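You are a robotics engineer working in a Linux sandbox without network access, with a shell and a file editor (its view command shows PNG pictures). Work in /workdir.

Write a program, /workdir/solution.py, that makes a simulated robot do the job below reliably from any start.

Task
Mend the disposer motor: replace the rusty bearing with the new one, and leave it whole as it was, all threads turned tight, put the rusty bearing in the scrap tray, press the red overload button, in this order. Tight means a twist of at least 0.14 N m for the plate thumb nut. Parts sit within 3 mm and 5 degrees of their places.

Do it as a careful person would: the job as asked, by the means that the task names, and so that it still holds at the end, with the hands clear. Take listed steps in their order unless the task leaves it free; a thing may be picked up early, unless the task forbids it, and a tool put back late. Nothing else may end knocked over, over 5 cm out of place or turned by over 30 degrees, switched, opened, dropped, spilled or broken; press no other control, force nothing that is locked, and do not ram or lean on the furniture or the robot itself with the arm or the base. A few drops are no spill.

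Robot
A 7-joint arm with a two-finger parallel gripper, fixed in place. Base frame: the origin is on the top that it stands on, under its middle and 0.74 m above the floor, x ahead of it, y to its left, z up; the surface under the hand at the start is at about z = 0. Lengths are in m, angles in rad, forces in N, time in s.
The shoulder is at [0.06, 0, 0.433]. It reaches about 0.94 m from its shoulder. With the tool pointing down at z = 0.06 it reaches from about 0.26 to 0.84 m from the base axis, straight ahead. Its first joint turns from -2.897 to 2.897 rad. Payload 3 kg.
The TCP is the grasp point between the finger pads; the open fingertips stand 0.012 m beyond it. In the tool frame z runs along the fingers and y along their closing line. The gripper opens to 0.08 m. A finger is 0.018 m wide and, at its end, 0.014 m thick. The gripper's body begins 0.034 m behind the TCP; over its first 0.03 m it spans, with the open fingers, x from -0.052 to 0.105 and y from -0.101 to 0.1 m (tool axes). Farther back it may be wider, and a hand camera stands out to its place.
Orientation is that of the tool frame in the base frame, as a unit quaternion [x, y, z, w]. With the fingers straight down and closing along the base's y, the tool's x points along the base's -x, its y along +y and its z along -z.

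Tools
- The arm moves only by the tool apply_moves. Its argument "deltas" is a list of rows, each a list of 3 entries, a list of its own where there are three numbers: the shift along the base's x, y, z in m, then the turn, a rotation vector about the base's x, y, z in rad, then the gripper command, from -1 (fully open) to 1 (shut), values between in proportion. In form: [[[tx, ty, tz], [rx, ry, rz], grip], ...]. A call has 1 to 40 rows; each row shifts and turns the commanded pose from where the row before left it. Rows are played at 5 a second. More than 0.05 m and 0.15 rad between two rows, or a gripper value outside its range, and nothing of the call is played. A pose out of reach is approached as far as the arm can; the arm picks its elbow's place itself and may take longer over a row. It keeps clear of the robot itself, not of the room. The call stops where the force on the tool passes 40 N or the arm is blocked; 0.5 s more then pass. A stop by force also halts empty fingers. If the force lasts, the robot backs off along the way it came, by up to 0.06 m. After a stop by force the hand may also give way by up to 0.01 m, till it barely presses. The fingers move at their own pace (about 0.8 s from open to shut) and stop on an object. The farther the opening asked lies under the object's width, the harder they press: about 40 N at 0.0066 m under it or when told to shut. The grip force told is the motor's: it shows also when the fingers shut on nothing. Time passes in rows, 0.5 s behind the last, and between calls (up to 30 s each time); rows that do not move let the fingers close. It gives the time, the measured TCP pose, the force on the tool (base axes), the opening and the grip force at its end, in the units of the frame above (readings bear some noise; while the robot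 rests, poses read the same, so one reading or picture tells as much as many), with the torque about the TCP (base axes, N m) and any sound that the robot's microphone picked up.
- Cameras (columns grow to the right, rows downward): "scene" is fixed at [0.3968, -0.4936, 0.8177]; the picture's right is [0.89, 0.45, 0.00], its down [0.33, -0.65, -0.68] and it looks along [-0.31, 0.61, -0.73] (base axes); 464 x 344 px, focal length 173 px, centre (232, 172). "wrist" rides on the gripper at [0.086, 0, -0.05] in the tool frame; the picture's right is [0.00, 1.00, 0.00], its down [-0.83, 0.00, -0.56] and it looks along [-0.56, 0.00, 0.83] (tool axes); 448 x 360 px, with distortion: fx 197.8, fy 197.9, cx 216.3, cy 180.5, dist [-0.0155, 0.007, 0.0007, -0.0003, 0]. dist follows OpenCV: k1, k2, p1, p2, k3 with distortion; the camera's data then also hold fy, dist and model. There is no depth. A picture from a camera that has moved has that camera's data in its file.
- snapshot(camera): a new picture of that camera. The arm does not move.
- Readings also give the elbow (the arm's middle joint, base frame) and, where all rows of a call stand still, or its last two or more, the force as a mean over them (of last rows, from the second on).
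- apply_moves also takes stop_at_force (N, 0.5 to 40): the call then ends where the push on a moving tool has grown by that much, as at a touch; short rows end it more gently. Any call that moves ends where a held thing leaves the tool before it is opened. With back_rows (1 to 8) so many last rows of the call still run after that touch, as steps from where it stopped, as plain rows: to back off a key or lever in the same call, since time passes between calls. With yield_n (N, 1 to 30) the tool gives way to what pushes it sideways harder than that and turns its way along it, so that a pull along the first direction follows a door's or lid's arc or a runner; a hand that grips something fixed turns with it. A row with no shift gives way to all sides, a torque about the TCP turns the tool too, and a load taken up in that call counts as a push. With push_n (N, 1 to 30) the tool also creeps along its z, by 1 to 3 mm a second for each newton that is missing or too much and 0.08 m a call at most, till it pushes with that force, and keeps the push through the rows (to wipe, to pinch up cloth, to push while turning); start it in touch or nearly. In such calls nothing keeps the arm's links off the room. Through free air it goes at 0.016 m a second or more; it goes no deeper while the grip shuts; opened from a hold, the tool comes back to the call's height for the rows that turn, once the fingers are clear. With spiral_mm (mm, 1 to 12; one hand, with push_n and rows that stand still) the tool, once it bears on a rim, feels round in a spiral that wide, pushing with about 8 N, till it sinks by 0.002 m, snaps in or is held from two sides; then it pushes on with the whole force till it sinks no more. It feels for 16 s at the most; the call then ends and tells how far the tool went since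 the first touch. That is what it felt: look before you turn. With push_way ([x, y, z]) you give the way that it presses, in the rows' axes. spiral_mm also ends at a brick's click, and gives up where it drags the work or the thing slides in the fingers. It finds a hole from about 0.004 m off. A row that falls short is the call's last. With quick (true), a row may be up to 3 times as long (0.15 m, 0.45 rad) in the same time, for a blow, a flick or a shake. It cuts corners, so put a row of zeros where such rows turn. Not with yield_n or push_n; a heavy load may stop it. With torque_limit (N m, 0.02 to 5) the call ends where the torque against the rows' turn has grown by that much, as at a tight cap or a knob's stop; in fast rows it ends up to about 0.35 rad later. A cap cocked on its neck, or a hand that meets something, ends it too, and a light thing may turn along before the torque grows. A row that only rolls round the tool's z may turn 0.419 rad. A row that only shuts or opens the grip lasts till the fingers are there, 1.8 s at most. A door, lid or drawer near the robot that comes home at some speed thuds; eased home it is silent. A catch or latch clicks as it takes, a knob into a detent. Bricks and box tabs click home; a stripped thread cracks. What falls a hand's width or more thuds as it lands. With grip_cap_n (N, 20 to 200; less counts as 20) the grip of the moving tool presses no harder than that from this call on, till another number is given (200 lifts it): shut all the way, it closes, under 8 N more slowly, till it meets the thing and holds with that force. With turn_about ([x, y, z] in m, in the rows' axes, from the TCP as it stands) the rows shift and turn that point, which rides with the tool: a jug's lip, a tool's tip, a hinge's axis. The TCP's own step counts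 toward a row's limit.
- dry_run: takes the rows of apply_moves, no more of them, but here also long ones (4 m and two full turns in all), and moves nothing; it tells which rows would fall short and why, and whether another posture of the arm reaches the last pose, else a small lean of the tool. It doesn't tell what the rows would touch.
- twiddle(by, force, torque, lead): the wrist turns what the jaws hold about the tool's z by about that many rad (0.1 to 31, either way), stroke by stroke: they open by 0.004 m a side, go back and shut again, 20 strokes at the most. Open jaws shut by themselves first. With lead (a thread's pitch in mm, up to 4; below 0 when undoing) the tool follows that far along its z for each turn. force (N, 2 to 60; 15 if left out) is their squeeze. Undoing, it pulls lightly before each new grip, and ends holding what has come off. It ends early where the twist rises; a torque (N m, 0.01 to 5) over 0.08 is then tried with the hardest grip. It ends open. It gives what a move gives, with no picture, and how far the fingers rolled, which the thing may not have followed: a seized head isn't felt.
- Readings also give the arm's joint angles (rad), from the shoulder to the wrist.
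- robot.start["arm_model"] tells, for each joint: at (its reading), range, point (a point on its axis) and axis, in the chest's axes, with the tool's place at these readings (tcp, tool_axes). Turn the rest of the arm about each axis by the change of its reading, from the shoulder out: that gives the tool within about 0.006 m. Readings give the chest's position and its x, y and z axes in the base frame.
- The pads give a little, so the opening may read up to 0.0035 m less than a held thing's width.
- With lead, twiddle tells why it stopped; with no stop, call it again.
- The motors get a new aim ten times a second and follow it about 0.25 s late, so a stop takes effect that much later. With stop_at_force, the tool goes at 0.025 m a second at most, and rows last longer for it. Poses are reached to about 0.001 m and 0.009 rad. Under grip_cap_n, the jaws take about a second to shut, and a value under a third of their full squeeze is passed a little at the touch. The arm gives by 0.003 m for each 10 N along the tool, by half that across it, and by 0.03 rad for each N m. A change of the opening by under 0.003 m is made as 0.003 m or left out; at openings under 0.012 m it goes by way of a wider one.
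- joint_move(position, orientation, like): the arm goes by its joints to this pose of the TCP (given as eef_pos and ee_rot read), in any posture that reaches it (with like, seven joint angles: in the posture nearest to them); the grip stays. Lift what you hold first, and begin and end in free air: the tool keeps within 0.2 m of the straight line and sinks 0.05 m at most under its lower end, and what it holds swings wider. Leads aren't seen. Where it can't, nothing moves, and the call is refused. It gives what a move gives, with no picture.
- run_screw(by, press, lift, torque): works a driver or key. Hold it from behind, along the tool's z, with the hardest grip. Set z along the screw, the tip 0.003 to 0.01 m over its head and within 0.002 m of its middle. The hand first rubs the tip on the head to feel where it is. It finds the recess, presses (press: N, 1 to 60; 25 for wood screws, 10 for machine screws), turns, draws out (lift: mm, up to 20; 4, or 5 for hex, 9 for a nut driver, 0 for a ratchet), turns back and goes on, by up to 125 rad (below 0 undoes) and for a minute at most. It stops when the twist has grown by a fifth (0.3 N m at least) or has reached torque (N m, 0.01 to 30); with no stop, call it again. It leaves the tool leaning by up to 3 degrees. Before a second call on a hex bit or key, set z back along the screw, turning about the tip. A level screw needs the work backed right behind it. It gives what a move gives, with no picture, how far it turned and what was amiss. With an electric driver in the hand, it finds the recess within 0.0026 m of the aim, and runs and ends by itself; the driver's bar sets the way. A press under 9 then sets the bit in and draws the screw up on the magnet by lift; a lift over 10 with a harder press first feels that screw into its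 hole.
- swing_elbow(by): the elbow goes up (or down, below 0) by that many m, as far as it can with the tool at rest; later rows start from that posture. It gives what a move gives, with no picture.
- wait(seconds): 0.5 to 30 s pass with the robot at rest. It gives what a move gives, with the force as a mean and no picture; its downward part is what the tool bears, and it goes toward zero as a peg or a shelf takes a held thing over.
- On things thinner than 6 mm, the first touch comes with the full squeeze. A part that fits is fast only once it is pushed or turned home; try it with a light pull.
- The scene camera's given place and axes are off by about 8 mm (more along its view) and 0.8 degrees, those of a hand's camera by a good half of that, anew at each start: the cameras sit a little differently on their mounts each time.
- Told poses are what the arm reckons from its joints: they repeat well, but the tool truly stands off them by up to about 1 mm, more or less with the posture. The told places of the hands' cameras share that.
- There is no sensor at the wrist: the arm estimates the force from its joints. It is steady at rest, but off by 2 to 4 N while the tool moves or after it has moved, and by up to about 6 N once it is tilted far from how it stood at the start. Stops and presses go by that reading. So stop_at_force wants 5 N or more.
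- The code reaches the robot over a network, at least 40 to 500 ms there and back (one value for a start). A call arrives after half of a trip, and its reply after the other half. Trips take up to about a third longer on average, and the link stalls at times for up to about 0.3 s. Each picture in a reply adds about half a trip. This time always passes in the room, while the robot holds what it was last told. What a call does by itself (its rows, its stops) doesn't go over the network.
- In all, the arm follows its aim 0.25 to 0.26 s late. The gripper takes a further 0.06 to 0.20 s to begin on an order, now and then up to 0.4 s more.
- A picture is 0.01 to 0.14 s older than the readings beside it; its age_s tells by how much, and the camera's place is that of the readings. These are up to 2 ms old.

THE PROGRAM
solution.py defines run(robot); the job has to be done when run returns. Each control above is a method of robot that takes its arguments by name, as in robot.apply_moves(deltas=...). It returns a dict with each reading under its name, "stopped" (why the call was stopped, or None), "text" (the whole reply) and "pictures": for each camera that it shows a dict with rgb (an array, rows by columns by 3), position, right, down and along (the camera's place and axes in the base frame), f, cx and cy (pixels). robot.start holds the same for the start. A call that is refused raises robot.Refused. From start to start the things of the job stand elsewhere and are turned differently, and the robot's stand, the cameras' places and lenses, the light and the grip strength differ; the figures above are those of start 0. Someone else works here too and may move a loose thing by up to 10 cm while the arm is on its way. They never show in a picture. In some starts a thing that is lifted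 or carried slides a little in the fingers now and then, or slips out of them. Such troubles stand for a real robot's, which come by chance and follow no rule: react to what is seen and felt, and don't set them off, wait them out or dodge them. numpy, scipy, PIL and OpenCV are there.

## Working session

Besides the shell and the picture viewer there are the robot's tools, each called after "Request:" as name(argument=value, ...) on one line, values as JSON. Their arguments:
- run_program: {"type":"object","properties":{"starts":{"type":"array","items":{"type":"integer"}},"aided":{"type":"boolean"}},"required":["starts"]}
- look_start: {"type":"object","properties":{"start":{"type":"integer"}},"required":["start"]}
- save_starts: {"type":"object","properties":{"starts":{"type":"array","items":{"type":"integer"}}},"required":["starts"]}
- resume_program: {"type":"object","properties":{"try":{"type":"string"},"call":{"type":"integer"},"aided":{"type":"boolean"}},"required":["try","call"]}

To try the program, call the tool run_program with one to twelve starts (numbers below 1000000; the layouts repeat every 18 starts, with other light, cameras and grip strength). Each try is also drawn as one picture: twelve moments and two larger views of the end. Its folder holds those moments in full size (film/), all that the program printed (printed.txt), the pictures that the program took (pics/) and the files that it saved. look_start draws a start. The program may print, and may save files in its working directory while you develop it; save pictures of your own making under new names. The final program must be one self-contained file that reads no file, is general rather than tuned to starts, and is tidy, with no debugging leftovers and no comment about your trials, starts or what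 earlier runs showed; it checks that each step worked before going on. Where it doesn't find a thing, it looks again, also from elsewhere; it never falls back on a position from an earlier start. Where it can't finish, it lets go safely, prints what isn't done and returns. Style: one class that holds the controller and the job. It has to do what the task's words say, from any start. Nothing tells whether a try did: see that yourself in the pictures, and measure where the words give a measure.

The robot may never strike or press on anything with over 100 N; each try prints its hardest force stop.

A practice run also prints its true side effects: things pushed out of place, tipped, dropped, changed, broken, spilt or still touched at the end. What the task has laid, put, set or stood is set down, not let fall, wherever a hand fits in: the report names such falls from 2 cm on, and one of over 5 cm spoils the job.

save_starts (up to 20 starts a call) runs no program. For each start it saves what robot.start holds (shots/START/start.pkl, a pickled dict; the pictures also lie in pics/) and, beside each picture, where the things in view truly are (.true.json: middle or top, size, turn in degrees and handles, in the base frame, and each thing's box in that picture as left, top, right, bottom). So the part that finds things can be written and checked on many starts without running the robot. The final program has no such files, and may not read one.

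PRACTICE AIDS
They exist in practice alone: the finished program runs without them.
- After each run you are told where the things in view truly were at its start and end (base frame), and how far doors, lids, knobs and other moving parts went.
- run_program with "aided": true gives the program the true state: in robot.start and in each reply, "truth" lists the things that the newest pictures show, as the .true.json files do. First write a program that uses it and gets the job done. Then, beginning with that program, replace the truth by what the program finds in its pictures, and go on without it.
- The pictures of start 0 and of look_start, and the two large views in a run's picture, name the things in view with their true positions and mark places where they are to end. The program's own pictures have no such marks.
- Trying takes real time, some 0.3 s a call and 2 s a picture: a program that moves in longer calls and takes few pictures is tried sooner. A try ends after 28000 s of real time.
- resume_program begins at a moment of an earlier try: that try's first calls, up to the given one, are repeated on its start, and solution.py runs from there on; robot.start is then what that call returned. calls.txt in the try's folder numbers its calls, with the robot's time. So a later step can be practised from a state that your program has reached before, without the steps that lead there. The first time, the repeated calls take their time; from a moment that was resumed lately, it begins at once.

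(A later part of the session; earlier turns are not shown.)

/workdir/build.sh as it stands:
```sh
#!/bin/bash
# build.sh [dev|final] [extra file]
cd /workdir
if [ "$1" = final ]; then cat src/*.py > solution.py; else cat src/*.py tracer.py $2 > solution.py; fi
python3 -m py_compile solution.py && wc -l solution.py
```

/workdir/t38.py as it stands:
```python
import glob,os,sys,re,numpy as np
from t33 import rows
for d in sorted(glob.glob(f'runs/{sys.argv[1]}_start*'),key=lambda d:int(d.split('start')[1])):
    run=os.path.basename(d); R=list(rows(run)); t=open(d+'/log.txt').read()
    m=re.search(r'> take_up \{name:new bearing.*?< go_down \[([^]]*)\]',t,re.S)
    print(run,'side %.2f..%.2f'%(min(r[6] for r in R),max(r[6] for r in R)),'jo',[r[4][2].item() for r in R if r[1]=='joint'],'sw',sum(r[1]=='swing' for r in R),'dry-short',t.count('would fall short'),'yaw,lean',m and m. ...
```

Request:
run_program(starts=[74,83,87,77,76], aided=true)

```text
start 74: the program ran to its end; ended at 375 s after 236 calls; force stops 0; side effects: none; picture: runs/040_start74/film.png
truly, at the start (base frame, m): jammed disposer motor middle [0.272, 0.494, 0.083], turned 55.0 degrees; new bearing middle [0.057, 0.248, 0.01], turned 36.0 degrees; motor end plate middle [0.272, 0.494, 0.16], turned 55.0 degrees; plate thumb nut middle [0.232, 0.438, 0.16], turned 55.0 degrees; plate thumb nut middle [0.312, 0.55, 0.16], turned 55.0 degrees; jam scrap top [0.371, 0.698, 0.004], turned 66.0 degrees
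truly, at the end (base frame, m): jammed disposer motor middle [0.272, 0.494, 0.083], turned 55.0 degrees; new bearing middle [0.057, 0.248, 0.01], turned 36.0 degrees; motor end plate middle [0.272, 0.494, 0.16], turned 55.0 degrees; plate thumb nut middle [0.432, 0.358, 0.006], turned -89.0 degrees; plate thumb nut middle [0.312, 0.55, 0.16], turned 55.0 degrees; jam scrap top [0.371, 0.698, 0.004], turned 66.0 degrees; red overload button middle [0.332, 0.488, 0.153], slid to -0.0 (shut 0.0, open 0.004); scrap tray middle [0.371, 0.698, 0.011], turned 66.0 degrees
truly, parts that move: red overload button slides from 0 (shut) to 4 (open) mm: -0 at the start, -0 to -0 on the way, -0 at the end
flipped [([0.545, 0.46, 0.006], 180)]
  trouble: the near nut is not seen where it lay
fetched [([0.432, 0.358, 0.006], 0)]

start 83: the program ran to its end; ended at 347 s after 219 calls; force stops 0; side effects: none; picture: runs/040_start83/film.png
truly, at the start (base frame, m): jammed disposer motor middle [0.276, 0.47, 0.083], turned 65.0 degrees; new bearing middle [-0.009, 0.279, 0.01], turned 51.0 degrees; motor end plate middle [0.276, 0.47, 0.16], turned 65.0 degrees; plate thumb nut middle [0.246, 0.408, 0.16], turned 65.0 degrees; plate thumb nut middle [0.306, 0.532, 0.16], turned 65.0 degrees; jam scrap top [0.432, 0.621, 0.004], turned 45.0 degrees
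truly, at the end (base frame, m): jammed disposer motor middle [0.276, 0.47, 0.083], turned 65.0 degrees; new bearing middle [-0.009, 0.279, 0.01], turned 51.0 degrees; motor end plate middle [0.276, 0.47, 0.16], turned 65.0 degrees; plate thumb nut middle [0.452, 0.352, 0.006], turned -16.0 degrees; plate thumb nut middle [0.305, 0.532, 0.16], turned 65.0 degrees; jam scrap top [0.432, 0.621, 0.004], turned 45.0 degrees; red overload button middle [0.336, 0.475, 0.153], slid to -0.0 (shut 0.0, open 0.004); scrap tray middle [0.432, 0.621, 0.011], turned 45.0 degrees
truly, parts that move: red overload button slides from 0 (shut) to 4 (open) mm: -0 at the start, -0 to -0 on the way, -0 at the end
flipped []
fetched [([0.452, 0.352, 0.006], 0)]

start 87: the program ran to its end; ended at 353 s after 224 calls; force stops 0; side effects: none; picture: runs/040_start87/film.png
truly, at the start (base frame, m): jammed disposer motor middle [0.563, 0.109, 0.083], turned 44.0 degrees; new bearing middle [0.299, 0.119, 0.01], turned 27.0 degrees; motor end plate middle [0.563, 0.109, 0.16], turned 44.0 degrees; plate thumb nut middle [0.514, 0.061, 0.16], turned 44.0 degrees; plate thumb nut middle [0.613, 0.157, 0.16], turned 44.0 degrees; jam scrap top [0.793, 0.153, 0.004], turned 19.0 degrees
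truly, at the end (base frame, m): jammed disposer motor middle [0.563, 0.109, 0.083], turned 44.0 degrees; new bearing middle [0.299, 0.119, 0.01], turned 27.0 degrees; motor end plate middle [0.563, 0.109, 0.16], turned 44.0 degrees; plate thumb nut middle [0.564, -0.107, 0.006], turned -29.0 degrees; jam scrap top [0.793, 0.153, 0.004], turned 19.0 degrees; red overload button middle [0.621, 0.092, 0.153], slid to -0.0 (shut 0.0, open 0.004); scrap tray middle [0.793, 0.153, 0.011], turned 19.0 degrees
truly, parts that move: red overload button slides from 0 (shut) to 4 (open) mm: -0 at the start, -0 to -0 on the way, -0 at the end
flipped []
fetched [([0.564, -0.107, 0.006], 0)]

start 77: the program ran to its end; ended at 366 s after 222 calls; force stops 0; side effects: none; picture: runs/040_start77/film.png
truly, at the start (base frame, m): jammed disposer motor middle [0.251, 0.47, 0.083], turned 54.0 degrees; new bearing middle [0.061, 0.25, 0.01], turned 56.0 degrees; motor end plate middle [0.251, 0.47, 0.16], turned 54.0 degrees; plate thumb nut middle [0.211, 0.414, 0.16], turned 54.0 degrees; plate thumb nut middle [0.292, 0.526, 0.16], turned 54.0 degrees; jam scrap top [0.419, 0.623, 0.004], turned 36.0 degrees; blue work t-shirt middle [-0.089, 0.586, 0.04], its own corners (two of the hem, then the upper outer ends) [[-0.013, 0.496, 0.002], [-0.11, 0.58, 0.002], [0.056, 0.588, 0.002], [-0.087, 0.484, 0.001]], the middle of its top edge [-0.166, 0.697, 0.005], 13% lying open
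truly, at the end (base frame, m): jammed disposer motor middle [0.251, 0.47, 0.083], turned 54.0 degrees; new bearing middle [0.061, 0.25, 0.01], turned 56.0 degrees; motor end plate middle [0.251, 0.47, 0.16], turned 54.0 degrees; plate thumb nut middle [0.419, 0.342, 0.006], turned 90.0 degrees; plate thumb nut middle [0.292, 0.526, 0.16], turned 54.0 degrees; jam scrap top [0.419, 0.623, 0.004], turned 36.0 degrees; red overload button middle [0.311, 0.463, 0.153], slid to -0.0 (shut 0.0, open 0.004); scrap tray middle [0.419, 0.623, 0.011], turned 36.0 degrees
truly, parts that move: red overload button slides from 0 (shut) to 4 (open) mm: -0 at the start, -0 to -0 on the way, -0 at the end
flipped [([0.539, 0.461, 0.006], 180)]
fetched [([0.419, 0.342, 0.006], 0)]

start 76: the program ran to its end; ended at 355 s after 208 calls; force stops 0; side effects: none; picture: runs/040_start76/film.png
truly, at the start (base frame, m): jammed disposer motor middle [0.183, 0.42, 0.083], turned 59.0 degrees; new bearing middle [-0.057, 0.262, 0.01], turned 17.0 degrees; motor end plate middle [0.183, 0.42, 0.16], turned 59.0 degrees; plate thumb nut middle [0.148, 0.361, 0.16], turned 59.0 degrees; plate thumb nut middle [0.219, 0.479, 0.16], turned 59.0 degrees; jam scrap top [0.348, 0.56, 0.004], turned 64.0 degrees; red overload button middle [0.243, 0.419, 0.153], slid to -0.0 (shut 0.0, open 0.004)
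truly, at the end (base frame, m): jammed disposer motor middle [0.183, 0.419, 0.083], turned 59.0 degrees; new bearing middle [-0.057, 0.262, 0.01], turned 17.0 degrees; motor end plate middle [0.183, 0.419, 0.16], turned 59.0 degrees; plate thumb nut middle [0.335, 0.267, 0.006], turned 4.0 degrees; plate thumb nut middle [0.218, 0.479, 0.16], turned 59.0 degrees; jam scrap top [0.348, 0.56, 0.004], turned 64.0 degrees; red overload button middle [0.243, 0.419, 0.153], slid to -0.0 (shut 0.0, open 0.004); scrap tray middle [0.348, 0.56, 0.011], turned 64.0 degrees
truly, parts that move: red overload button slides from 0 (shut) to 4 (open) mm: -0 at the start, -0 to -0 on the way, -0 at the end
flipped []
fetched [([0.335, 0.267, 0.006], 0)]
```

```bash
cd /workdir; python3 t38.py 040 | cut -c1-200; sed -n 1,148p src/30_find.py
```

```text
040_start74 side -0.18..0.06 jo [] sw 0 dry-short 8 yaw,lean None !! ["the near nut is not seen where it lay')"] 
040_start76 side -0.21..0.03 jo [] sw 0 dry-short 0 yaw,lean None !! [] 
040_start77 side -0.18..0.06 jo [] sw 0 dry-short 8 yaw,lean None !! [] 
040_start83 side -0.15..0.07 jo [] sw 0 dry-short 8 yaw,lean None !! [] 
040_start87 side -0.15..0.08 jo [] sw 0 dry-short 8 yaw,lean None !! [] 
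    # ------------------------------------------------------------------ finding things

    def plan_view(self, view, centre, half, z, cell):
        """The pixels of a level square grid round the centre, and the grid's points."""
        ticks = np.arange(-int(half / cell), int(half / cell) + 1) * cell
        x, y = np.meshgrid(centre[0] + ticks, centre[1] + ticks)
        points = np.stack([x, y, np.full_like(x, z)], -1)
        return self.project(view, points).astype(np.float32), points

    def round_places(self, view, shape, centre, radius, floor, count):
        """The places where the shape's top circles fit the picture's edges best."""
        circles = [c for c in shape["circles"] if c[:2] == (0, 0)]
        z = circles[0][2]
        radii = [c[3] for c in circles if abs(c[2] - z) < 0.0015]
        origin = self.camera(view)[0]
        cell = max(radius / 170, 0.8 * (origin[2] - floor - z) / view["focal"][0], max(radii) / 40)
        pixels, points = self.plan_view(view, centre, radius + max(radii), floor + z, cell)
        lab = cv2.GaussianBlur(self.sample(view["lab"], pixels), (0, 0), 0.8)
        gy, gx = np.gradient(lab, axis=(0, 1))
        norm = self.in_sight(view, pixels) / ((gx * gx + gy * gy).sum(-1) + 1.5 ** 2)
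        ticks = np.arange(-int(max(radii) / cell) - 3, int(max(radii) / cell) + 4)
        x, y = np.meshgrid(ticks, ticks)
        ring = sum(np.exp(-0.5 * (np.hypot(x, y) - r / cell) ** 2) for r in radii)
        angle = 2 * np.arctan2(y, x)
        score = sum(cv2.filter2D((field * norm).astype(np.float32), -1, ring * wave / ring.sum(),
                                 borderType=cv2.BORDER_CONSTANT)
                    for field, wave in (((gx * gx - gy * gy).sum(-1), np.cos(angle)),
                                        (2 * (gx * gy).sum(-1), np.sin(angle))))
        if not shape.get("keyed"):
            spot = shape["spots"][0]
            band = np.exp(-0.5 * (np.hypot(x, y) - spot[3] / cell) ** 2)
            tint = self.sample(self.tint(view, spot[4]), pixels)
            score *= 0.5 + cv2.filter2D(tint, -1, band / band.sum())
        score[np.linalg.norm(points[..., :2] - centre[:2], axis=-1) > radius] = 0
        peaks = np.argwhere((score == cv2.dilate(score, np.ones((9, 9)))) & (score > 0.04))
        peaks = sorted(peaks, key=lambda p: -score[tuple(p)])[:count]
        return [points[tuple(p)][:2] for p in peaks]

    def colour_match(self, view, shape, poses):
        """How well the shape's coloured spots are matched at each pose."""
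        x, y, z, radius, colour = shape["spots"][0]
        angle = np.linspace(0, 2 * np.pi, 24, endpoint=False)
        ring = np.column_stack([x + radius * np.cos(angle), y + radius * np.sin(angle), z + 0 * angle])
        pixels = self.project(view, [self.placed(pose, ring) for pose in poses])
        return self.sample(self.tint(view, colour), pixels).mean(1)

    def evenness(self, view, shape, pose):
        """How much of the colour on a round part's top depends on nothing but the distance from its axis."""
        *_, z, radius = shape["circles"][0]
        angle = np.linspace(0, 2 * np.pi, 24, endpoint=False)
        radii = np.linspace(0.1, 1.0, 12)[:, None] * radius
        points = np.stack([radii * np.cos(angle), radii * np.sin(angle), z + 0 * radii * angle], -1)
        lab = self.sample(view["lab"], self.project(view, self.placed(pose, points)))
        return float(lab.mean(1).var(0).sum() / (lab.reshape(-1, 3).var(0).sum() + 1.0))

    def behind_motor(self, view, points):
        """Which of the points on the bench the motor hides from the camera."""
        origin = self.camera(view)[0]
        hidden = False
        for z in np.linspace(0, MOTOR_HEIGHT, 10):
            ray = points[..., :2] + (origin[:2] - points[..., :2]) * z / origin[2]
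            hidden = hidden | (np.linalg.norm(ray - self.motor[:2], axis=-1) < MOTOR_RADIUS + 0.01)
        return hidden & (points[..., 2] < 0.1) & (origin[2] > MOTOR_HEIGHT)

    def best_turn(self, view, shape, pose):
        """The pose turned so that the shape's off-centre marks lie on the picture's."""
        points, tangents = self.outline(dict(shape, circles=[c for c in shape["circles"] if c[:2] != (0, 0)]))
        poses = [np.r_[pose[:3], yaw, 0, 0] for yaw in np.arange(-np.pi, np.pi, 0.035)]
        pixels = self.project(view, [self.placed(p, points) for p in poses])
        along = self.project(view, [self.placed(p, points + 1e-4 * tangents) for p in poses]) - pixels
        normals = along[..., ::-1] * (1, -1) / (np.linalg.norm(along, axis=-1, keepdims=True) + 1e-12)
        edge = (np.tanh(self.contrast(view, pixels, normals, 1.5) / 3) * self.in_sight(view, pixels)).mean(1)
        return poses[int(np.argmax(edge + 0.3 * self.colour_match(view, shape, poses)))]

    def sightings(self, view, shape, centre, radius, floor=0.0, count=4):
        """Poses of the shape near the centre in a view, each with its quality, the best first."""
        keyed = shape.get("keyed", False)
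        rough = 0.003 if self.calibrated and view["gap"] is not None else 0.012
        found = []
        for place in self.round_places(view, shape, centre, radius, floor, count):
            pose = np.r_[place, floor, 0, 0, 0]
            if keyed:
                pose = self.best_turn(view, shape, pose)
                pose = self.snap(view, shape, pose, (rough, rough, rough), rough / 3)
            pose, _, share = self.fit([view], shape, pose, [0.004, 0.004, rough, 0.05 * keyed, 0, 0])
            match = self.colour_match(view, shape, [pose])[0]
            shown = self.in_sight(view, self.project(view, self.placed(pose, self.outline(shape)[0]))).mean()
            if share > 0.35 and match > 0.25 and shown > 0.55 and (keyed or not self.behind_motor(view, pose[:3])):
                evenness = 1.0 if keyed else self.evenness(view, shape, pose)
                found.append((share * min(1.0, match + 0.6) * min(1.0, evenness + 0.35), pose))
        return sorted(found, key=lambda item: -item[0])

    def agreed_sighting(self, views, name, centre, radius):
        """The summed quality and the pose of the sighting on the bench that the views agree on best."""
        seen = [(quality, pose) for view in views
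                for quality, pose in self.sightings(view, PARTS[name], centre, radius, count=10)
                if all(np.linalg.norm((pose[:3] - place)[:2]) > 0.012 for _, place in self.known_parts())]
        votes = [(sum(quality for quality, other in seen if np.linalg.norm((other - pose)[:2]) < 0.007), pose)
                 for _, pose in sorted(seen, key=lambda sighting: -sighting[0])]
        return max(votes, key=lambda vote: vote[0], default=(0, np.zeros(6)))

    def motor_shape(self):
        """The motor with the parts that are on it now."""
        shape = {key: list(value) if isinstance(value, list) else value for key, value in HOUSING.items()}
        shape["boxes"] = list(HOUSING["boxes"])
        if "plate" not in self.fitted:
            shape["circles"] += OPEN_TOP
            return shape
        for seat in ("plate", "near stud", "far stud"):
            if seat in self.fitted:
                part, (x, _, z) = PARTS[self.fitted[seat]], SEATS[seat]
                shape["circles"] += [(c[0] + x, c[1], c[2] + z, c[3]) for c in part["circles"]]
                shape["boxes"] += [(*b[:4], b[4] + z) for b in part.get("boxes", ())]
                shape["solids"] += [(s[0] + x, s[1], s[2] + z, s[3] + z, s[4]) for s in part["solids"]]
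        return shape

    def seat(self, name):
        return self.placed(self.motor, SEATS[name])

    def find_motor(self):
        """Finds the motor in the first pictures, else by looking all round, and goes over it."""
        pictures = self.robot.start["pictures"]

        def views():
            yield self.develop(pictures["wrist"], self.state["finger_gap"])
            yield self.develop(pictures["scene"], None)
            for height, lean in ((0.4, 0.0), (0.36, 0.3)):
                self.go(self.at_height(height))
                for turn in (0.0, 1.5, 3.0, -1.5):
                    if self.glide(np.r_[self.aim[:3], self.polar(self.aim)[1] + turn, lean]):
                        yield self.look()

        shape = self.motor_shape()
        for view in views():
            for _, pose in self.sightings(view, shape, SHOULDER, 0.72, count=6)[:2]:
                if self.polar(pose)[0] < 0.3:
                    continue
                self.motor = pose
                self.go(self.at_height(min(self.aim[2], 0.4)))
                above = self.look_down(pose[:2] - 0.04 * self.heading(self.polar(pose)[1]))
                seen = self.sightings(above, shape, pose, 0.15)
                if seen and seen[0][0] > 0.5:
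                    self.motor = seen[0][1] * (1, 1, 0, 1, 0, 0)
                    self.mount[2] += seen[0][1][2]
                    return above
        raise RuntimeError("the motor was not found")

    def calibrate(self):
```

```bash
cd /workdir && grep -c "0.8000\]" runs/040_*/log.txt | tr '\n' ' '; grep -c leant runs/040_*/log.txt | tr '\n' ' '; echo; sed -n 60,165p src/35_lost.py; ./build.sh final; python3 - <<'E'
import re,ast
s=open('/workdir/solution.py').read(); t=ast.parse(s)
names=set()
for n in t.body:
    if isinstance(n,ast.Assign):
        for x in ast.walk(n.targets[0]):
            if isinstance(x,ast.Name): names.add(x.id)
for n in ast.walk(t):
    if isinstance(n,ast.FunctionDef): names.add(n.name)
print([n for n in names if len(re.findall(r'\b%s\b'%n,s))<2])
for f in ast.walk(t):
    if isinstance(f,ast.FunctionDef):
        st={x.id for x in ast.walk(f) if isinstance(x,ast.Name) and isinstance(x.ctx,ast.Store)}|{a.arg for a in f.args.args}
        ld={x.id for x in ast.walk(f) if isinstance(x,ast.Name) and isinstance(x.ctx,ast.Load)}
        u=st-ld-{'_'}
        if u: print(f.name,u)
print([l for l in s.split('\n') if '#' in l])
E
```

```text
runs/040_start74/log.txt:2 runs/040_start76/log.txt:2 runs/040_start77/log.txt:2 runs/040_start83/log.txt:2 runs/040_start87/log.txt:2 runs/040_start74/log.txt:0 runs/040_start76/log.txt:0 runs/040_start77/log.txt:0 runs/040_start83/log.txt:0 runs/040_start87/log.txt:0 
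        local = (points[..., :2] - self.motor[:2]) @ self.turn(self.motor)[:2, :2]
        heights = BOARD_TOP * (np.abs(local) < np.add(HOUSING["boxes"][0][1:4:2], margin)).all(-1)
        for colour, tray in self.trays.items():
            local = (points[..., :2] - tray["middle"]) @ self.unit(tray["sides"]).T
            outside = (np.abs(local) - np.linalg.norm(tray["sides"], axis=1) / 2).max(-1)
            heights = np.maximum(heights, TRAY_RIMS[colour] * (np.abs(outside + 0.001) < 0.0025 + margin))
        rings = [(*self.placed(self.motor, (x, y, 0))[:2], *rest) for x, y, *rest in RELIEF]
        rings += [(*place[:2], -1, c[3], place[2] + c[2]) for name, place in self.known_parts()
                  for c in PARTS[name]["circles"] if c[:2] == (0, 0)]
        for x, y, inner, outer, top in rings:
            radius = np.hypot(points[..., 0] - x, points[..., 1] - y)
            heights = np.maximum(heights, top * ((radius > inner - margin) & (radius < outer + margin)))
        return heights

    def known_parts(self):
        return ([(name, self.seat(seat)) for seat, name in self.fitted.items()]
                + [(item["name"], item["pose"][:3]) for item in self.lying if not item["lost"]])

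    def resting(self, shape, places, axes, margin):
        """How high the centre of a part with this axis lies when it is lowered onto each place."""
        radius, half = shape["circles"][0][3], shape["height"] / 2
        around = self.heading(np.arange(12) * np.pi / 6).T
        top = shape["circles"][0][2] - half
        points = np.vstack([np.column_stack([r * around, np.full(12, z)])
                            for r, z in ((radius, -half), (0.65 * radius, -half), (radius, top))])
        up = axes * np.where(axes[:, 2:] < 0, -1, 1)
        across = self.unit(np.cross(up, (1e-4, 0, 1)))
        offsets = points @ np.stack([across, np.cross(up, across), up], 1)
        under = self.relief(places[:, None, :2] + offsets[..., :2], margin)
        if shape.get("keyed"):
            under[under > 0.1] = np.maximum(under[under > 0.1], SEATS["plate"][2])
        return (under - offsets[..., 2]).max(1)

    def propped(self):
        """Centres and axes of the plate as it stands on its edge and leans on the motor."""
        azimuth, tilt, floor = (grid.ravel() for grid in np.meshgrid(
            np.arange(0, 2 * np.pi, 0.035), np.arange(0.6, 1.56, 0.04), (0, BOARD_TOP)))
        out = np.minimum((SEATS["plate"][2] - floor) / np.tan(tilt), 2 * MOTOR_RADIUS * np.cos(tilt))
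        out += MOTOR_RADIUS * (1 - np.cos(tilt))
        axes = np.column_stack([(np.sin(tilt) * self.heading(azimuth)).T, np.cos(tilt)])
        middles = np.column_stack([self.motor[:2] + (out * self.heading(azimuth)).T,
                                   floor + MOTOR_RADIUS * np.sin(tilt)])
        return middles + PARTS["plate"]["height"] / 2 * axes, axes

    def guesses(self, views, layers, shape, place, radius):
        """Centres and axes with which a part may have come to rest round the place."""
        ticks = np.arange(-radius, radius, 0.004)
        places = np.stack(np.meshgrid(ticks, ticks), -1).reshape(-1, 2)
        places = place + places[np.linalg.norm(places, axis=1) < radius]
        upright = np.tile((0.0, 0.0, 1.0), (len(places), 1))
        centres = np.column_stack([places, self.resting(shape, places, upright, -0.0025)])
        promise = 0
        for view, layer in zip(views, layers):
            if shape.get("keyed"):
                promise += self.ring_scores(view, cv2.GaussianBlur(layer, (0, 0), 2), shape, centres, upright, 24)
            else:
                promise += self.sample(cv2.GaussianBlur(layer[..., 2], (0, 0), 6), self.project(view, centres))
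        tilts = (0, 0.13, 0.3, 0.7) if shape.get("keyed") else (0, 0.5, 1.0, 1.5)
        axes = [np.r_[np.sin(tilt) * self.heading(2 * np.pi * k / count), np.cos(tilt)]
                for tilt, count in zip(tilts, (1, 7, 12, 13)) for k in range(count)]
        places = places[np.argsort(-promise)[:700]]
        places, axes = np.repeat(places, len(axes), 0), np.tile(axes, (len(places), 1))
        low, high = (self.resting(shape, places, axes, margin) for margin in (-0.0025, 0.0015))
        levels = [(low + k * 0.007, low > -1) for k in range(3)] + [(high, high > low + 0.018)]
        poses = [(np.column_stack([places, z])[kept], axes[kept]) for z, kept in levels]
        return [np.vstack(values) for values in zip(*poses, *[self.propped()] * shape.get("keyed", 0))]

    def locate(self, views, item, place, radius):
        """The score, centre and axis of the pose round the place that fits the part best in all views."""
        shape = PARTS[item["name"]]
        doubts = [(spot, 0.0) for name, spot in self.known_parts()
                  if "plate" not in (name, item["name"]) and name != self.fitted.get("bearing")]
        doubts += [(spot, MISS_TRUST) for spot, _ in item["misses"]]

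        def scores(layers, centres, axes, count):
            blocks = [slice(k, k + 4000) for k in range(0, len(centres), 4000)]
            seen = np.array([self.in_sight(view, self.project(view, centres)) & ~self.behind_motor(view, centres)
                             for view in views])
            score = [np.concatenate([self.ring_scores(view, layer, shape, centres[b], axes[b], count) for b in blocks])
                     for view, layer in zip(views, layers)]
            score = (seen * score).sum(0) / np.maximum(seen.sum(0), 2.1)
            for spot, trust in doubts:
                score[np.linalg.norm((centres - spot)[:, :2], axis=1) < 0.012] *= trust
            return score

        def likely(centres, axes):
            low, high = (self.resting(shape, centres, axes, margin) for margin in (-0.0025, 0.0015))
            sunk, afloat = low - centres[:, 2], centres[:, 2] - high
            return 1 - 60 * np.maximum(sunk - 0.002, 0) - 25 * np.maximum(afloat - 0.002, 0)

        coarse, fine = ([self.evidence(view, shape["spots"][-1][4], blur) for view in views] for blur in (1.3, 0.6))
        centres, axes = self.guesses(views, coarse, shape, place, radius)
        count = 24 if shape.get("keyed") else 12
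        best = np.argsort(-scores(coarse, centres, axes, count))[:150]
        centres, axes = centres[best], axes[best]
        chance, tilting = np.random.default_rng(0), 0.0024 / shape["circles"][0][3]
        for spread, kept in ((1.0, 100), (0.7, 60), (0.5, 40), (0.35, 20), (0.25, 10), (0.15, 1)):
            noise = spread * chance.normal(size=(2, len(centres), 40, 3)) * (np.arange(40) > 0)[:, None]
            tried = centres[:, None] + 0.0015 * noise[0], self.unit(axes[:, None] + tilting * noise[1])
            flat = [values.reshape(-1, 3) for values in tried]
            score = (scores(coarse if spread > 0.6 else fine, *flat, 2 * count) * likely(*flat)).reshape(-1, 40)
            best = np.argsort(-score.max(1))[:kept]
            centres, axes = (values[best, score[best].argmax(1)] for values in tried)
        return score.max(), centres[0], axes[0] * np.sign(axes[0, 2])

1747 solution.py
['__init__']
['# Hue, its spread (degrees), and the least and the most saturation.', '# Shapes, in metres from the middle of their underside. Circles are (x, y, z, radius), boxes are', '# level rectangles (x0, x1, y0, y1, z), solids are upright cylinders (x, y, low, high, radius) that', '# hide what lies behind them, and spots are coloured rings (x, y, z, radius, colour).', "# The open motor's top as rings (x, y, inner radius, outer radius, height).", "# The robot: its shoulder axis, its stand's plate, and boxes round the hand in the tool frame.", '    # ------------------------------------------------------------------ the arm', "    # A stance is [x, y, z, yaw, lean]: at yaw 0 the camera is on the base's side of the fingers,", "    # and a lean above 0 raises the camera's side.", '    # ------------------------------------------------------------------ pictures', '    # ------------------------------------------------------------------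 outlines', '    # ------------------------------------------------------------------ finding things', '    # ------------------------------------------------------------------ parts that lie askew', '    # ------------------------------------------------------------------ taking up and setting down', '    # ------------------------------------------------------------------ getting a lost part back', '    # ------------------------------------------------------------------ the job']
```

```bash
cd /workdir && cp solution.py /tmp/before.py && ./build.sh final && diff /tmp/before.py solution.py && echo same && wc -l solution.py && python -c "import ast;ast.parse(open('solution.py').read())" && ls runs | tail -3
```

```text
1747 solution.py
same
1747 solution.py
040_start77
040_start83
040_start87
```

Request:
run_program(starts=[100,101,102,103,104,105,106,107,108,109,110,111])

```text
start 100: the program ran to its end; ended at 1211 s after 644 calls; force stops 0; side effects: none; picture: runs/041_start100/film.png
truly, at the start (base frame, m): jammed disposer motor middle [0.399, 0.15, 0.083], turned -6.0 degrees; new bearing middle [0.203, 0.156, 0.01], turned -4.0 degrees; motor end plate middle [0.399, 0.15, 0.16], turned -6.0 degrees; plate thumb nut middle [0.467, 0.143, 0.16], turned -6.0 degrees; jam scrap top [0.629, 0.212, 0.004], turned -47.0 degrees; red overload button middle [0.423, 0.096, 0.153], slid to -0.0 (shut 0.0, open 0.004)
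truly, at the end (base frame, m): jammed disposer motor middle [0.399, 0.15, 0.083], turned -6.0 degrees; motor end plate middle [0.4, 0.15, 0.16], turned -6.0 degrees; plate thumb nut middle [0.331, 0.157, 0.16], turned -101.0 degrees; plate thumb nut middle [0.468, 0.142, 0.16], turned -53.0 degrees; rusty bearing middle [0.629, 0.212, 0.01], turned 63.0 degrees; jam scrap top [0.629, 0.212, 0.004], turned -47.0 degrees; red overload button middle [0.424, 0.095, 0.153], slid to -0.0 (shut 0.0, open 0.004); scrap tray middle [0.629, 0.212, 0.011], turned -47.0 degrees; spare bearing tray middle [0.203, 0.156, 0.006], turned -4.0 degrees; blue work t-shirt middle [0.352, 0.427, 0.04], its own corners (two of the hem, then the upper outer ends) [[0.342, 0.31, 0.002], [0.333, 0.438, 0.002], [0.456, 0.326, 0.002], [0.281, 0.354, 0.001]], the middle of its top edge [0.376, 0.561, 0.005], 13% lying open
truly, parts that move: red overload button slides from 0 (shut) to 4 (open) mm: -0 at the start, -0 to 4 on the way, -0 at the end
The motor is mended, the rusty bearing is scrapped and the button is pressed.

start 101: the program ran to its end; ended at 1219 s after 713 calls; force stops 0; side effects: none; picture: runs/041_start101/film.png
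truly, at the start (base frame, m): jammed disposer motor middle [0.276, 0.47, 0.083], turned 65.0 degrees; new bearing middle [-0.009, 0.279, 0.01], turned 51.0 degrees; motor end plate middle [0.276, 0.47, 0.16], turned 65.0 degrees; plate thumb nut middle [0.246, 0.408, 0.16], turned 65.0 degrees; plate thumb nut middle [0.306, 0.532, 0.16], turned 65.0 degrees; jam scrap top [0.432, 0.621, 0.004], turned 45.0 degrees
truly, at the end (base frame, m): jammed disposer motor middle [0.276, 0.47, 0.083], turned 64.0 degrees; motor end plate middle [0.277, 0.47, 0.16], turned 65.0 degrees; plate thumb nut middle [0.247, 0.408, 0.16], turned -33.0 degrees; plate thumb nut middle [0.306, 0.532, 0.16], turned -26.0 degrees; rusty bearing middle [0.431, 0.62, 0.01], turned -11.0 degrees; jam scrap top [0.432, 0.621, 0.004], turned 45.0 degrees; red overload button middle [0.336, 0.474, 0.153], slid to -0.0 (shut 0.0, open 0.004); scrap tray middle [0.432, 0.621, 0.011], turned 45.0 degrees
truly, parts that move: red overload button slides from 0 (shut) to 4 (open) mm: -0 at the start, -0 to 3.8 on the way, -0 at the end
The motor is mended, the rusty bearing is scrapped and the button is pressed.

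start 102: the program ran to its end; ended at 1213 s after 690 calls; force stops 0; side effects: none; picture: runs/041_start102/film.png
truly, at the start (base frame, m): jammed disposer motor middle [0.493, 0.15, 0.083], turned -37.0 degrees; new bearing middle [0.204, 0.082, 0.01], turned -17.0 degrees; motor end plate middle [0.493, 0.15, 0.16], turned -37.0 degrees; plate thumb nut middle [0.438, 0.192, 0.16], turned -37.0 degrees; plate thumb nut middle [0.548, 0.109, 0.16], turned -37.0 degrees; jam scrap top [0.77, 0.131, 0.004], turned 36.0 degrees; red overload button middle [0.486, 0.091, 0.153], slid to -0.0 (shut 0.0, open 0.004)
truly, at the end (base frame, m): jammed disposer motor middle [0.493, 0.149, 0.083], turned -37.0 degrees; motor end plate middle [0.493, 0.148, 0.16], turned -37.0 degrees; plate thumb nut middle [0.438, 0.19, 0.16], turned 138.0 degrees; plate thumb nut middle [0.548, 0.107, 0.16], turned -158.0 degrees; jam scrap top [0.77, 0.131, 0.004], turned 36.0 degrees; red overload button middle [0.486, 0.089, 0.153], slid to -0.0 (shut 0.0, open 0.004); spare bearing tray middle [0.204, 0.083, 0.006], turned -17.0 degrees; scrap tray middle [0.77, 0.131, 0.011], turned 36.0 degrees
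truly, parts that move: red overload button slides from 0 (shut) to 4 (open) mm: -0 at the start, -0 to 4 on the way, -0 at the end
The motor is mended, the rusty bearing is scrapped and the button is pressed.

start 103: the program ran to its end; ended at 705 s after 663 calls; force stops 2, the hardest at 40 N; side effects: jam bearing is still touched; jam motor is still touched; picture: runs/041_start103/film.png
truly, at the start (base frame, m): jammed disposer motor middle [0.407, 0.145, 0.083], turned 2.0 degrees; new bearing middle [0.198, 0.175, 0.01], turned 3.0 degrees; motor end plate middle [0.407, 0.145, 0.16], turned 2.0 degrees; plate thumb nut middle [0.338, 0.143, 0.16], turned 2.0 degrees; plate thumb nut middle [0.476, 0.148, 0.16], turned 2.0 degrees; jam scrap top [0.65, 0.169, 0.004], turned 8.0 degrees; red overload button middle [0.438, 0.095, 0.153], slid to -0.0 (shut 0.0, open 0.004); grinding chamber leaflet middle [0.465, 0.579, 0.813], turned 0.0 degrees
truly, at the end (base frame, m): jammed disposer motor middle [0.407, 0.146, 0.083], turned 2.0 degrees; new bearing middle [0.289, 0.299, 0.031], turned -95.0 degrees; bronze collar middle [0.679, 0.081, 0.006], turned -58.0 degrees; motor end plate middle [0.591, 0.009, 0.01], turned 51.0 degrees; plate thumb nut middle [0.478, -0.054, 0.006], turned -110.0 degrees; plate thumb nut middle [0.408, -0.062, 0.006], turned -109.0 degrees; rusty bearing middle [0.719, 0.017, 0.006], turned -69.0 degrees; jam scrap top [0.65, 0.169, 0.004], turned 8.0 degrees; spare bearing tray middle [0.198, 0.175, 0.006], turned 3.0 degrees; blue work t-shirt middle [0.252, 0.477, 0.04], its own corners (two of the hem, then the upper outer ends) [[0.242, 0.36, 0.002], [0.233, 0.488, 0.002], [0.356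, 0.376, 0.002], [0.181, 0.404, 0.001]], the middle of its top edge [0.276, 0.61, 0.005], 13% lying open; scrap tray middle [0.65, 0.169, 0.011], turned 8.0 degrees; disposer motor leaflet middle [0.632, 0.489, 0.133], turned 7.0 degrees
truly, parts that move: red overload button slides from 0 (shut) to 4 (open) mm: -0 at the start, -0 to -0 on the way, -0 at the end
Stopped because the arm was stopped on its way: stopped in row 2: the arm was blocked; the commanded pose is now the measured one. Not done: fit the new bearing; fit the collar; fit the plate; fit the near nut; fit the far nut; put the rusty bearing in the scrap tray; press the overload button

start 104: the program ran to its end; ended at 1478 s after 599 calls; force stops 0; side effects: none; picture: runs/041_start104/film.png
truly, at the start (base frame, m): jammed disposer motor middle [0.516, 0.197, 0.083], turned 19.0 degrees; new bearing middle [0.191, 0.181, 0.01], turned 28.0 degrees; motor end plate middle [0.516, 0.197, 0.16], turned 19.0 degrees; plate thumb nut middle [0.451, 0.174, 0.16], turned 19.0 degrees; plate thumb nut middle [0.581, 0.22, 0.16], turned 19.0 degrees; jam scrap top [0.774, 0.2, 0.004], turned -38.0 degrees; red overload button middle [0.562, 0.158, 0.153], slid to -0.0 (shut 0.0, open 0.004)
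truly, at the end (base frame, m): jammed disposer motor middle [0.516, 0.197, 0.083], turned 19.0 degrees; new bearing middle [0.516, 0.197, 0.132], turned 138.0 degrees; bronze collar middle [0.516, 0.198, 0.143], turned 19.0 degrees; motor end plate middle [0.667, 0.017, 0.01], turned 5.0 degrees; plate thumb nut middle [0.436, -0.004, 0.006], turned 89.0 degrees; jam scrap top [0.774, 0.2, 0.004], turned -38.0 degrees; red overload button middle [0.561, 0.158, 0.153], slid to -0.0 (shut 0.0, open 0.004); blue work t-shirt middle [0.352, 0.477, 0.04], its own corners (two of the hem, then the upper outer ends) [[0.342, 0.36, 0.002], [0.333, 0.488, 0.002], [0.456, 0.376, 0.002], [0.281, 0.404, 0.001]], the middle of its top edge [0.376, 0.611, 0.005], 13% lying open; spare bearing tray middle [0.191, 0.181, 0.006], turned 28.0 degrees; disposer motor leaflet middle [0.742, 0.468, 0.133], turned 1.0 degrees
truly, parts that move: red overload button slides from 0 (shut) to 4 (open) mm: -0 at the start, -0 to -0 on the way, -0 at the end
Stopped because the hand finds no way down to the place. Not done: fit the plate; fit the near nut; fit the far nut; put the rusty bearing in the scrap tray; press the overload button

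start 105: the program ran to its end; ended at 1017 s after 571 calls; force stops 0; side effects: none; picture: runs/041_start105/film.png
truly, at the start (base frame, m): jammed disposer motor middle [0.563, 0.109, 0.083], turned 44.0 degrees; new bearing middle [0.299, 0.119, 0.01], turned 27.0 degrees; motor end plate middle [0.563, 0.109, 0.16], turned 44.0 degrees; plate thumb nut middle [0.514, 0.061, 0.16], turned 44.0 degrees; plate thumb nut middle [0.613, 0.157, 0.16], turned 44.0 degrees; jam scrap top [0.793, 0.153, 0.004], turned 19.0 degrees; red overload button middle [0.621, 0.092, 0.153], slid to -0.0 (shut 0.0, open 0.004)
truly, at the end (base frame, m): jammed disposer motor middle [0.563, 0.109, 0.083], turned 44.0 degrees; motor end plate middle [0.563, 0.109, 0.16], turned 44.0 degrees; plate thumb nut middle [0.514, 0.061, 0.16], turned -9.0 degrees; plate thumb nut middle [0.612, 0.157, 0.16], turned -123.0 degrees; rusty bearing middle [0.794, 0.152, 0.01], turned 122.0 degrees; jam scrap top [0.793, 0.153, 0.004], turned 19.0 degrees; red overload button middle [0.621, 0.093, 0.153], slid to -0.0 (shut 0.0, open 0.004); scrap tray middle [0.793, 0.153, 0.011], turned 19.0 degrees; disposer motor leaflet middle [0.789, 0.379, 0.133], turned -2.0 degrees
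truly, parts that move: red overload button slides from 0 (shut) to 4 (open) mm: -0 at the start, -0 to 4 on the way, -0 at the end
The motor is mended, the rusty bearing is scrapped and the button is pressed.

start 106: the program ran to its end; ended at 1150 s after 678 calls; force stops 0; side effects: none; picture: runs/041_start106/film.png
truly, at the start (base frame, m): jammed disposer motor middle [0.173, 0.391, 0.083], turned 48.0 degrees; new bearing middle [-0.028, 0.307, 0.01], turned 62.0 degrees; motor end plate middle [0.173, 0.391, 0.16], turned 48.0 degrees; plate thumb nut middle [0.127, 0.34, 0.16], turned 48.0 degrees; plate thumb nut middle [0.219, 0.442, 0.16], turned 48.0 degrees; jam scrap top [0.326, 0.572, 0.004], turned 31.0 degrees; blue work t-shirt middle [-0.124, 0.551, 0.04], its own corners (two of the hem, then the upper outer ends) [[-0.048, 0.461, 0.002], [-0.145, 0.545, 0.002], [0.02, 0.553, 0.002], [-0.122, 0.449, 0.001]], the middle of its top edge [-0.202, 0.662, 0.005], 13% lying open
truly, at the end (base frame, m): jammed disposer motor middle [0.174, 0.389, 0.083], turned 47.0 degrees; motor end plate middle [0.174, 0.389, 0.16], turned 47.0 degrees; plate thumb nut middle [0.127, 0.338, 0.16], turned -22.0 degrees; plate thumb nut middle [0.221, 0.439, 0.16], turned -24.0 degrees; rusty bearing middle [0.326, 0.573, 0.01], turned -6.0 degrees; jam scrap top [0.326, 0.572, 0.004], turned 31.0 degrees; red overload button middle [0.232, 0.375, 0.153], slid to -0.0 (shut 0.0, open 0.004); scrap tray middle [0.326, 0.572, 0.011], turned 31.0 degrees; spare bearing tray middle [-0.028, 0.307, 0.006], turned 62.0 degrees
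truly, parts that move: red overload button slides from 0 (shut) to 4 (open) mm: -0 at the start, -0 to 4 on the way, -0 at the end
The motor is mended, the rusty bearing is scrapped and the button is pressed.

start 107: the program ran to its end; ended at 977 s after 580 calls; force stops 0; side effects: none; picture: runs/041_start107/film.png
truly, at the start (base frame, m): jammed disposer motor middle [0.52, 0.153, 0.083], turned -31.0 degrees; new bearing middle [0.296, 0.208, 0.01], turned 5.0 degrees; motor end plate middle [0.52, 0.153, 0.16], turned -31.0 degrees; plate thumb nut middle [0.461, 0.188, 0.16], turned -31.0 degrees; plate thumb nut middle [0.579, 0.117, 0.16], turned -31.0 degrees; jam scrap top [0.745, 0.098, 0.004], turned 4.0 degrees; red overload button middle [0.519, 0.093, 0.153], slid to -0.0 (shut 0.0, open 0.004)
truly, at the end (base frame, m): jammed disposer motor middle [0.519, 0.152, 0.083], turned -31.0 degrees; motor end plate middle [0.519, 0.152, 0.16], turned -31.0 degrees; plate thumb nut middle [0.46, 0.187, 0.16], turned -163.0 degrees; plate thumb nut middle [0.578, 0.116, 0.16], turned -166.0 degrees; jam scrap top [0.745, 0.098, 0.004], turned 4.0 degrees; red overload button middle [0.518, 0.092, 0.153], slid to -0.0 (shut 0.0, open 0.004); scrap tray middle [0.745, 0.098, 0.011], turned 4.0 degrees; spare bearing tray middle [0.296, 0.208, 0.006], turned 5.0 degrees
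truly, parts that move: red overload button slides from 0 (shut) to 4 (open) mm: -0 at the start, -0 to 4 on the way, -0 at the end
The motor is mended, the rusty bearing is scrapped and the button is pressed.

start 108: the program ran to its end; ended at 1155 s after 646 calls; force stops 0; side effects: none; picture: runs/041_start108/film.png
truly, at the start (base frame, m): jammed disposer motor middle [0.482, 0.182, 0.083], turned -43.0 degrees; new bearing middle [0.244, 0.137, 0.01], turned -11.0 degrees; motor end plate middle [0.482, 0.182, 0.16], turned -43.0 degrees; plate thumb nut middle [0.432, 0.228, 0.16], turned -43.0 degrees; plate thumb nut middle [0.533, 0.135, 0.16], turned -43.0 degrees; jam scrap top [0.708, 0.22, 0.004], turned 19.0 degrees; red overload button middle [0.469, 0.123, 0.153], slid to -0.0 (shut 0.0, open 0.004)
truly, at the end (base frame, m): jammed disposer motor middle [0.483, 0.181, 0.083], turned -43.0 degrees; motor end plate middle [0.483, 0.182, 0.16], turned -43.0 degrees; plate thumb nut middle [0.433, 0.229, 0.16], turned -165.0 degrees; plate thumb nut middle [0.533, 0.134, 0.16], turned 1.0 degrees; rusty bearing middle [0.709, 0.219, 0.01], turned -58.0 degrees; jam scrap top [0.708, 0.22, 0.004], turned 19.0 degrees; red overload button middle [0.469, 0.123, 0.153], slid to -0.0 (shut 0.0, open 0.004); spare bearing tray middle [0.244, 0.137, 0.006], turned -11.0 degrees; scrap tray middle [0.708, 0.22, 0.011], turned 19.0 degrees
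truly, parts that move: red overload button slides from 0 (shut) to 4 (open) mm: -0 at the start, -0 to 4 on the way, -0 at the end
The motor is mended, the rusty bearing is scrapped and the button is pressed.

start 109: the program ran to its end; ended at 1054 s after 630 calls; force stops 0; side effects: none; picture: runs/041_start109/film.png
truly, at the start (base frame, m): jammed disposer motor middle [0.46, 0.064, 0.083], turned -6.0 degrees; new bearing middle [0.256, 0.088, 0.01], turned 1.0 degrees; motor end plate middle [0.46, 0.064, 0.16], turned -6.0 degrees; plate thumb nut middle [0.391, 0.071, 0.16], turned -6.0 degrees; plate thumb nut middle [0.528, 0.057, 0.16], turned -6.0 degrees; jam scrap top [0.665, 0.113, 0.004], turned -21.0 degrees; red overload button middle [0.484, 0.009, 0.153], slid to -0.0 (shut 0.0, open 0.004)
truly, at the end (base frame, m): jammed disposer motor middle [0.459, 0.063, 0.083], turned -6.0 degrees; motor end plate middle [0.46, 0.064, 0.16], turned -6.0 degrees; plate thumb nut middle [0.391, 0.07, 0.16], turned 98.0 degrees; plate thumb nut middle [0.528, 0.056, 0.16], turned -163.0 degrees; rusty bearing middle [0.667, 0.115, 0.01], turned -36.0 degrees; jam scrap top [0.665, 0.113, 0.004], turned -21.0 degrees; red overload button middle [0.484, 0.009, 0.153], slid to -0.0 (shut 0.0, open 0.004); scrap tray middle [0.665, 0.113, 0.011], turned -21.0 degrees; spare bearing tray middle [0.256, 0.088, 0.006], turned 1.0 degrees
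truly, parts that move: red overload button slides from 0 (shut) to 4 (open) mm: -0 at the start, -0 to 4 on the way, -0 at the end
The motor is mended, the rusty bearing is scrapped and the button is pressed.

start 110: the program ran to its end; ended at 1299 s after 627 calls; force stops 0; side effects: none; picture: runs/041_start110/film.png
truly, at the start (base frame, m): jammed disposer motor middle [0.272, 0.494, 0.083], turned 55.0 degrees; new bearing middle [0.057, 0.248, 0.01], turned 36.0 degrees; motor end plate middle [0.272, 0.494, 0.16], turned 55.0 degrees; plate thumb nut middle [0.232, 0.438, 0.16], turned 55.0 degrees; plate thumb nut middle [0.312, 0.55, 0.16], turned 55.0 degrees; jam scrap top [0.371, 0.698, 0.004], turned 66.0 degrees; spare bearing tray middle [0.057, 0.248, 0.006], turned 36.0 degrees
truly, at the end (base frame, m): jammed disposer motor middle [0.273, 0.493, 0.083], turned 54.0 degrees; motor end plate middle [0.273, 0.493, 0.16], turned 55.0 degrees; plate thumb nut middle [0.233, 0.437, 0.16], turned -61.0 degrees; plate thumb nut middle [0.313, 0.549, 0.16], turned -13.0 degrees; rusty bearing middle [0.369, 0.694, 0.01], turned -7.0 degrees; jam scrap top [0.37, 0.697, 0.004], turned 66.0 degrees; red overload button middle [0.333, 0.487, 0.153], slid to -0.0 (shut 0.0, open 0.004); scrap tray middle [0.37, 0.697, 0.011], turned 66.0 degrees
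truly, parts that move: red overload button slides from 0 (shut) to 4 (open) mm: -0 at the start, -0 to 4 on the way, -0 at the end
The motor is mended, the rusty bearing is scrapped and the button is pressed.

start 111: the program ran to its end; ended at 1655 s after 768 calls; force stops 0; side effects: none; picture: runs/041_start111/film.png
truly, at the start (base frame, m): jammed disposer motor middle [0.48, 0.222, 0.083], turned -4.0 degrees; new bearing middle [0.219, 0.144, 0.01], turned 2.0 degrees; motor end plate middle [0.48, 0.222, 0.16], turned -4.0 degrees; plate thumb nut middle [0.549, 0.217, 0.16], turned -4.0 degrees; jam scrap top [0.713, 0.228, 0.004], turned -20.0 degrees; red overload button middle [0.507, 0.168, 0.153], slid to -0.0 (shut 0.0, open 0.004)
truly, at the end (base frame, m): jammed disposer motor middle [0.48, 0.221, 0.083], turned -4.0 degrees; new bearing middle [0.2, 0.168, 0.01], turned 1.0 degrees; bronze collar middle [0.69, 0.038, 0.006], turned -68.0 degrees; motor end plate middle [0.56, 0.021, 0.01], turned 52.0 degrees; plate thumb nut middle [0.657, 0.101, 0.006], turned -90.0 degrees; plate thumb nut middle [0.431, 0.013, 0.006], turned 71.0 degrees; rusty bearing middle [0.456, -0.05, 0.006], turned -80.0 degrees; jam scrap top [0.713, 0.228, 0.004], turned -20.0 degrees; red overload button middle [0.507, 0.168, 0.153], slid to -0.0 (shut 0.0, open 0.004); spare bearing tray middle [0.219, 0.144, 0.006], turned 2.0 degrees; blue work t-shirt middle [0.352, 0.477, 0.04], its own corners (two of the hem, then the upper outer ends) [[0.342, 0.36, 0.002], [0.333, 0.488, 0.002], [0.456, 0.376, 0.002], [0.281, 0.404, 0.001]], the middle of its top edge [0.376, 0.61, 0.005], 13% lying open
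truly, parts that move: red overload button slides from 0 (shut) to 4 (open) mm: -0 at the start, -0 to -0 on the way, -0 at the end
Stopped because the hand finds no way down to the place. Not done: fit the new bearing; fit the collar; fit the plate; fit the near nut; fit the far nut; put the rusty bearing in the scrap tray; press the overload button
```

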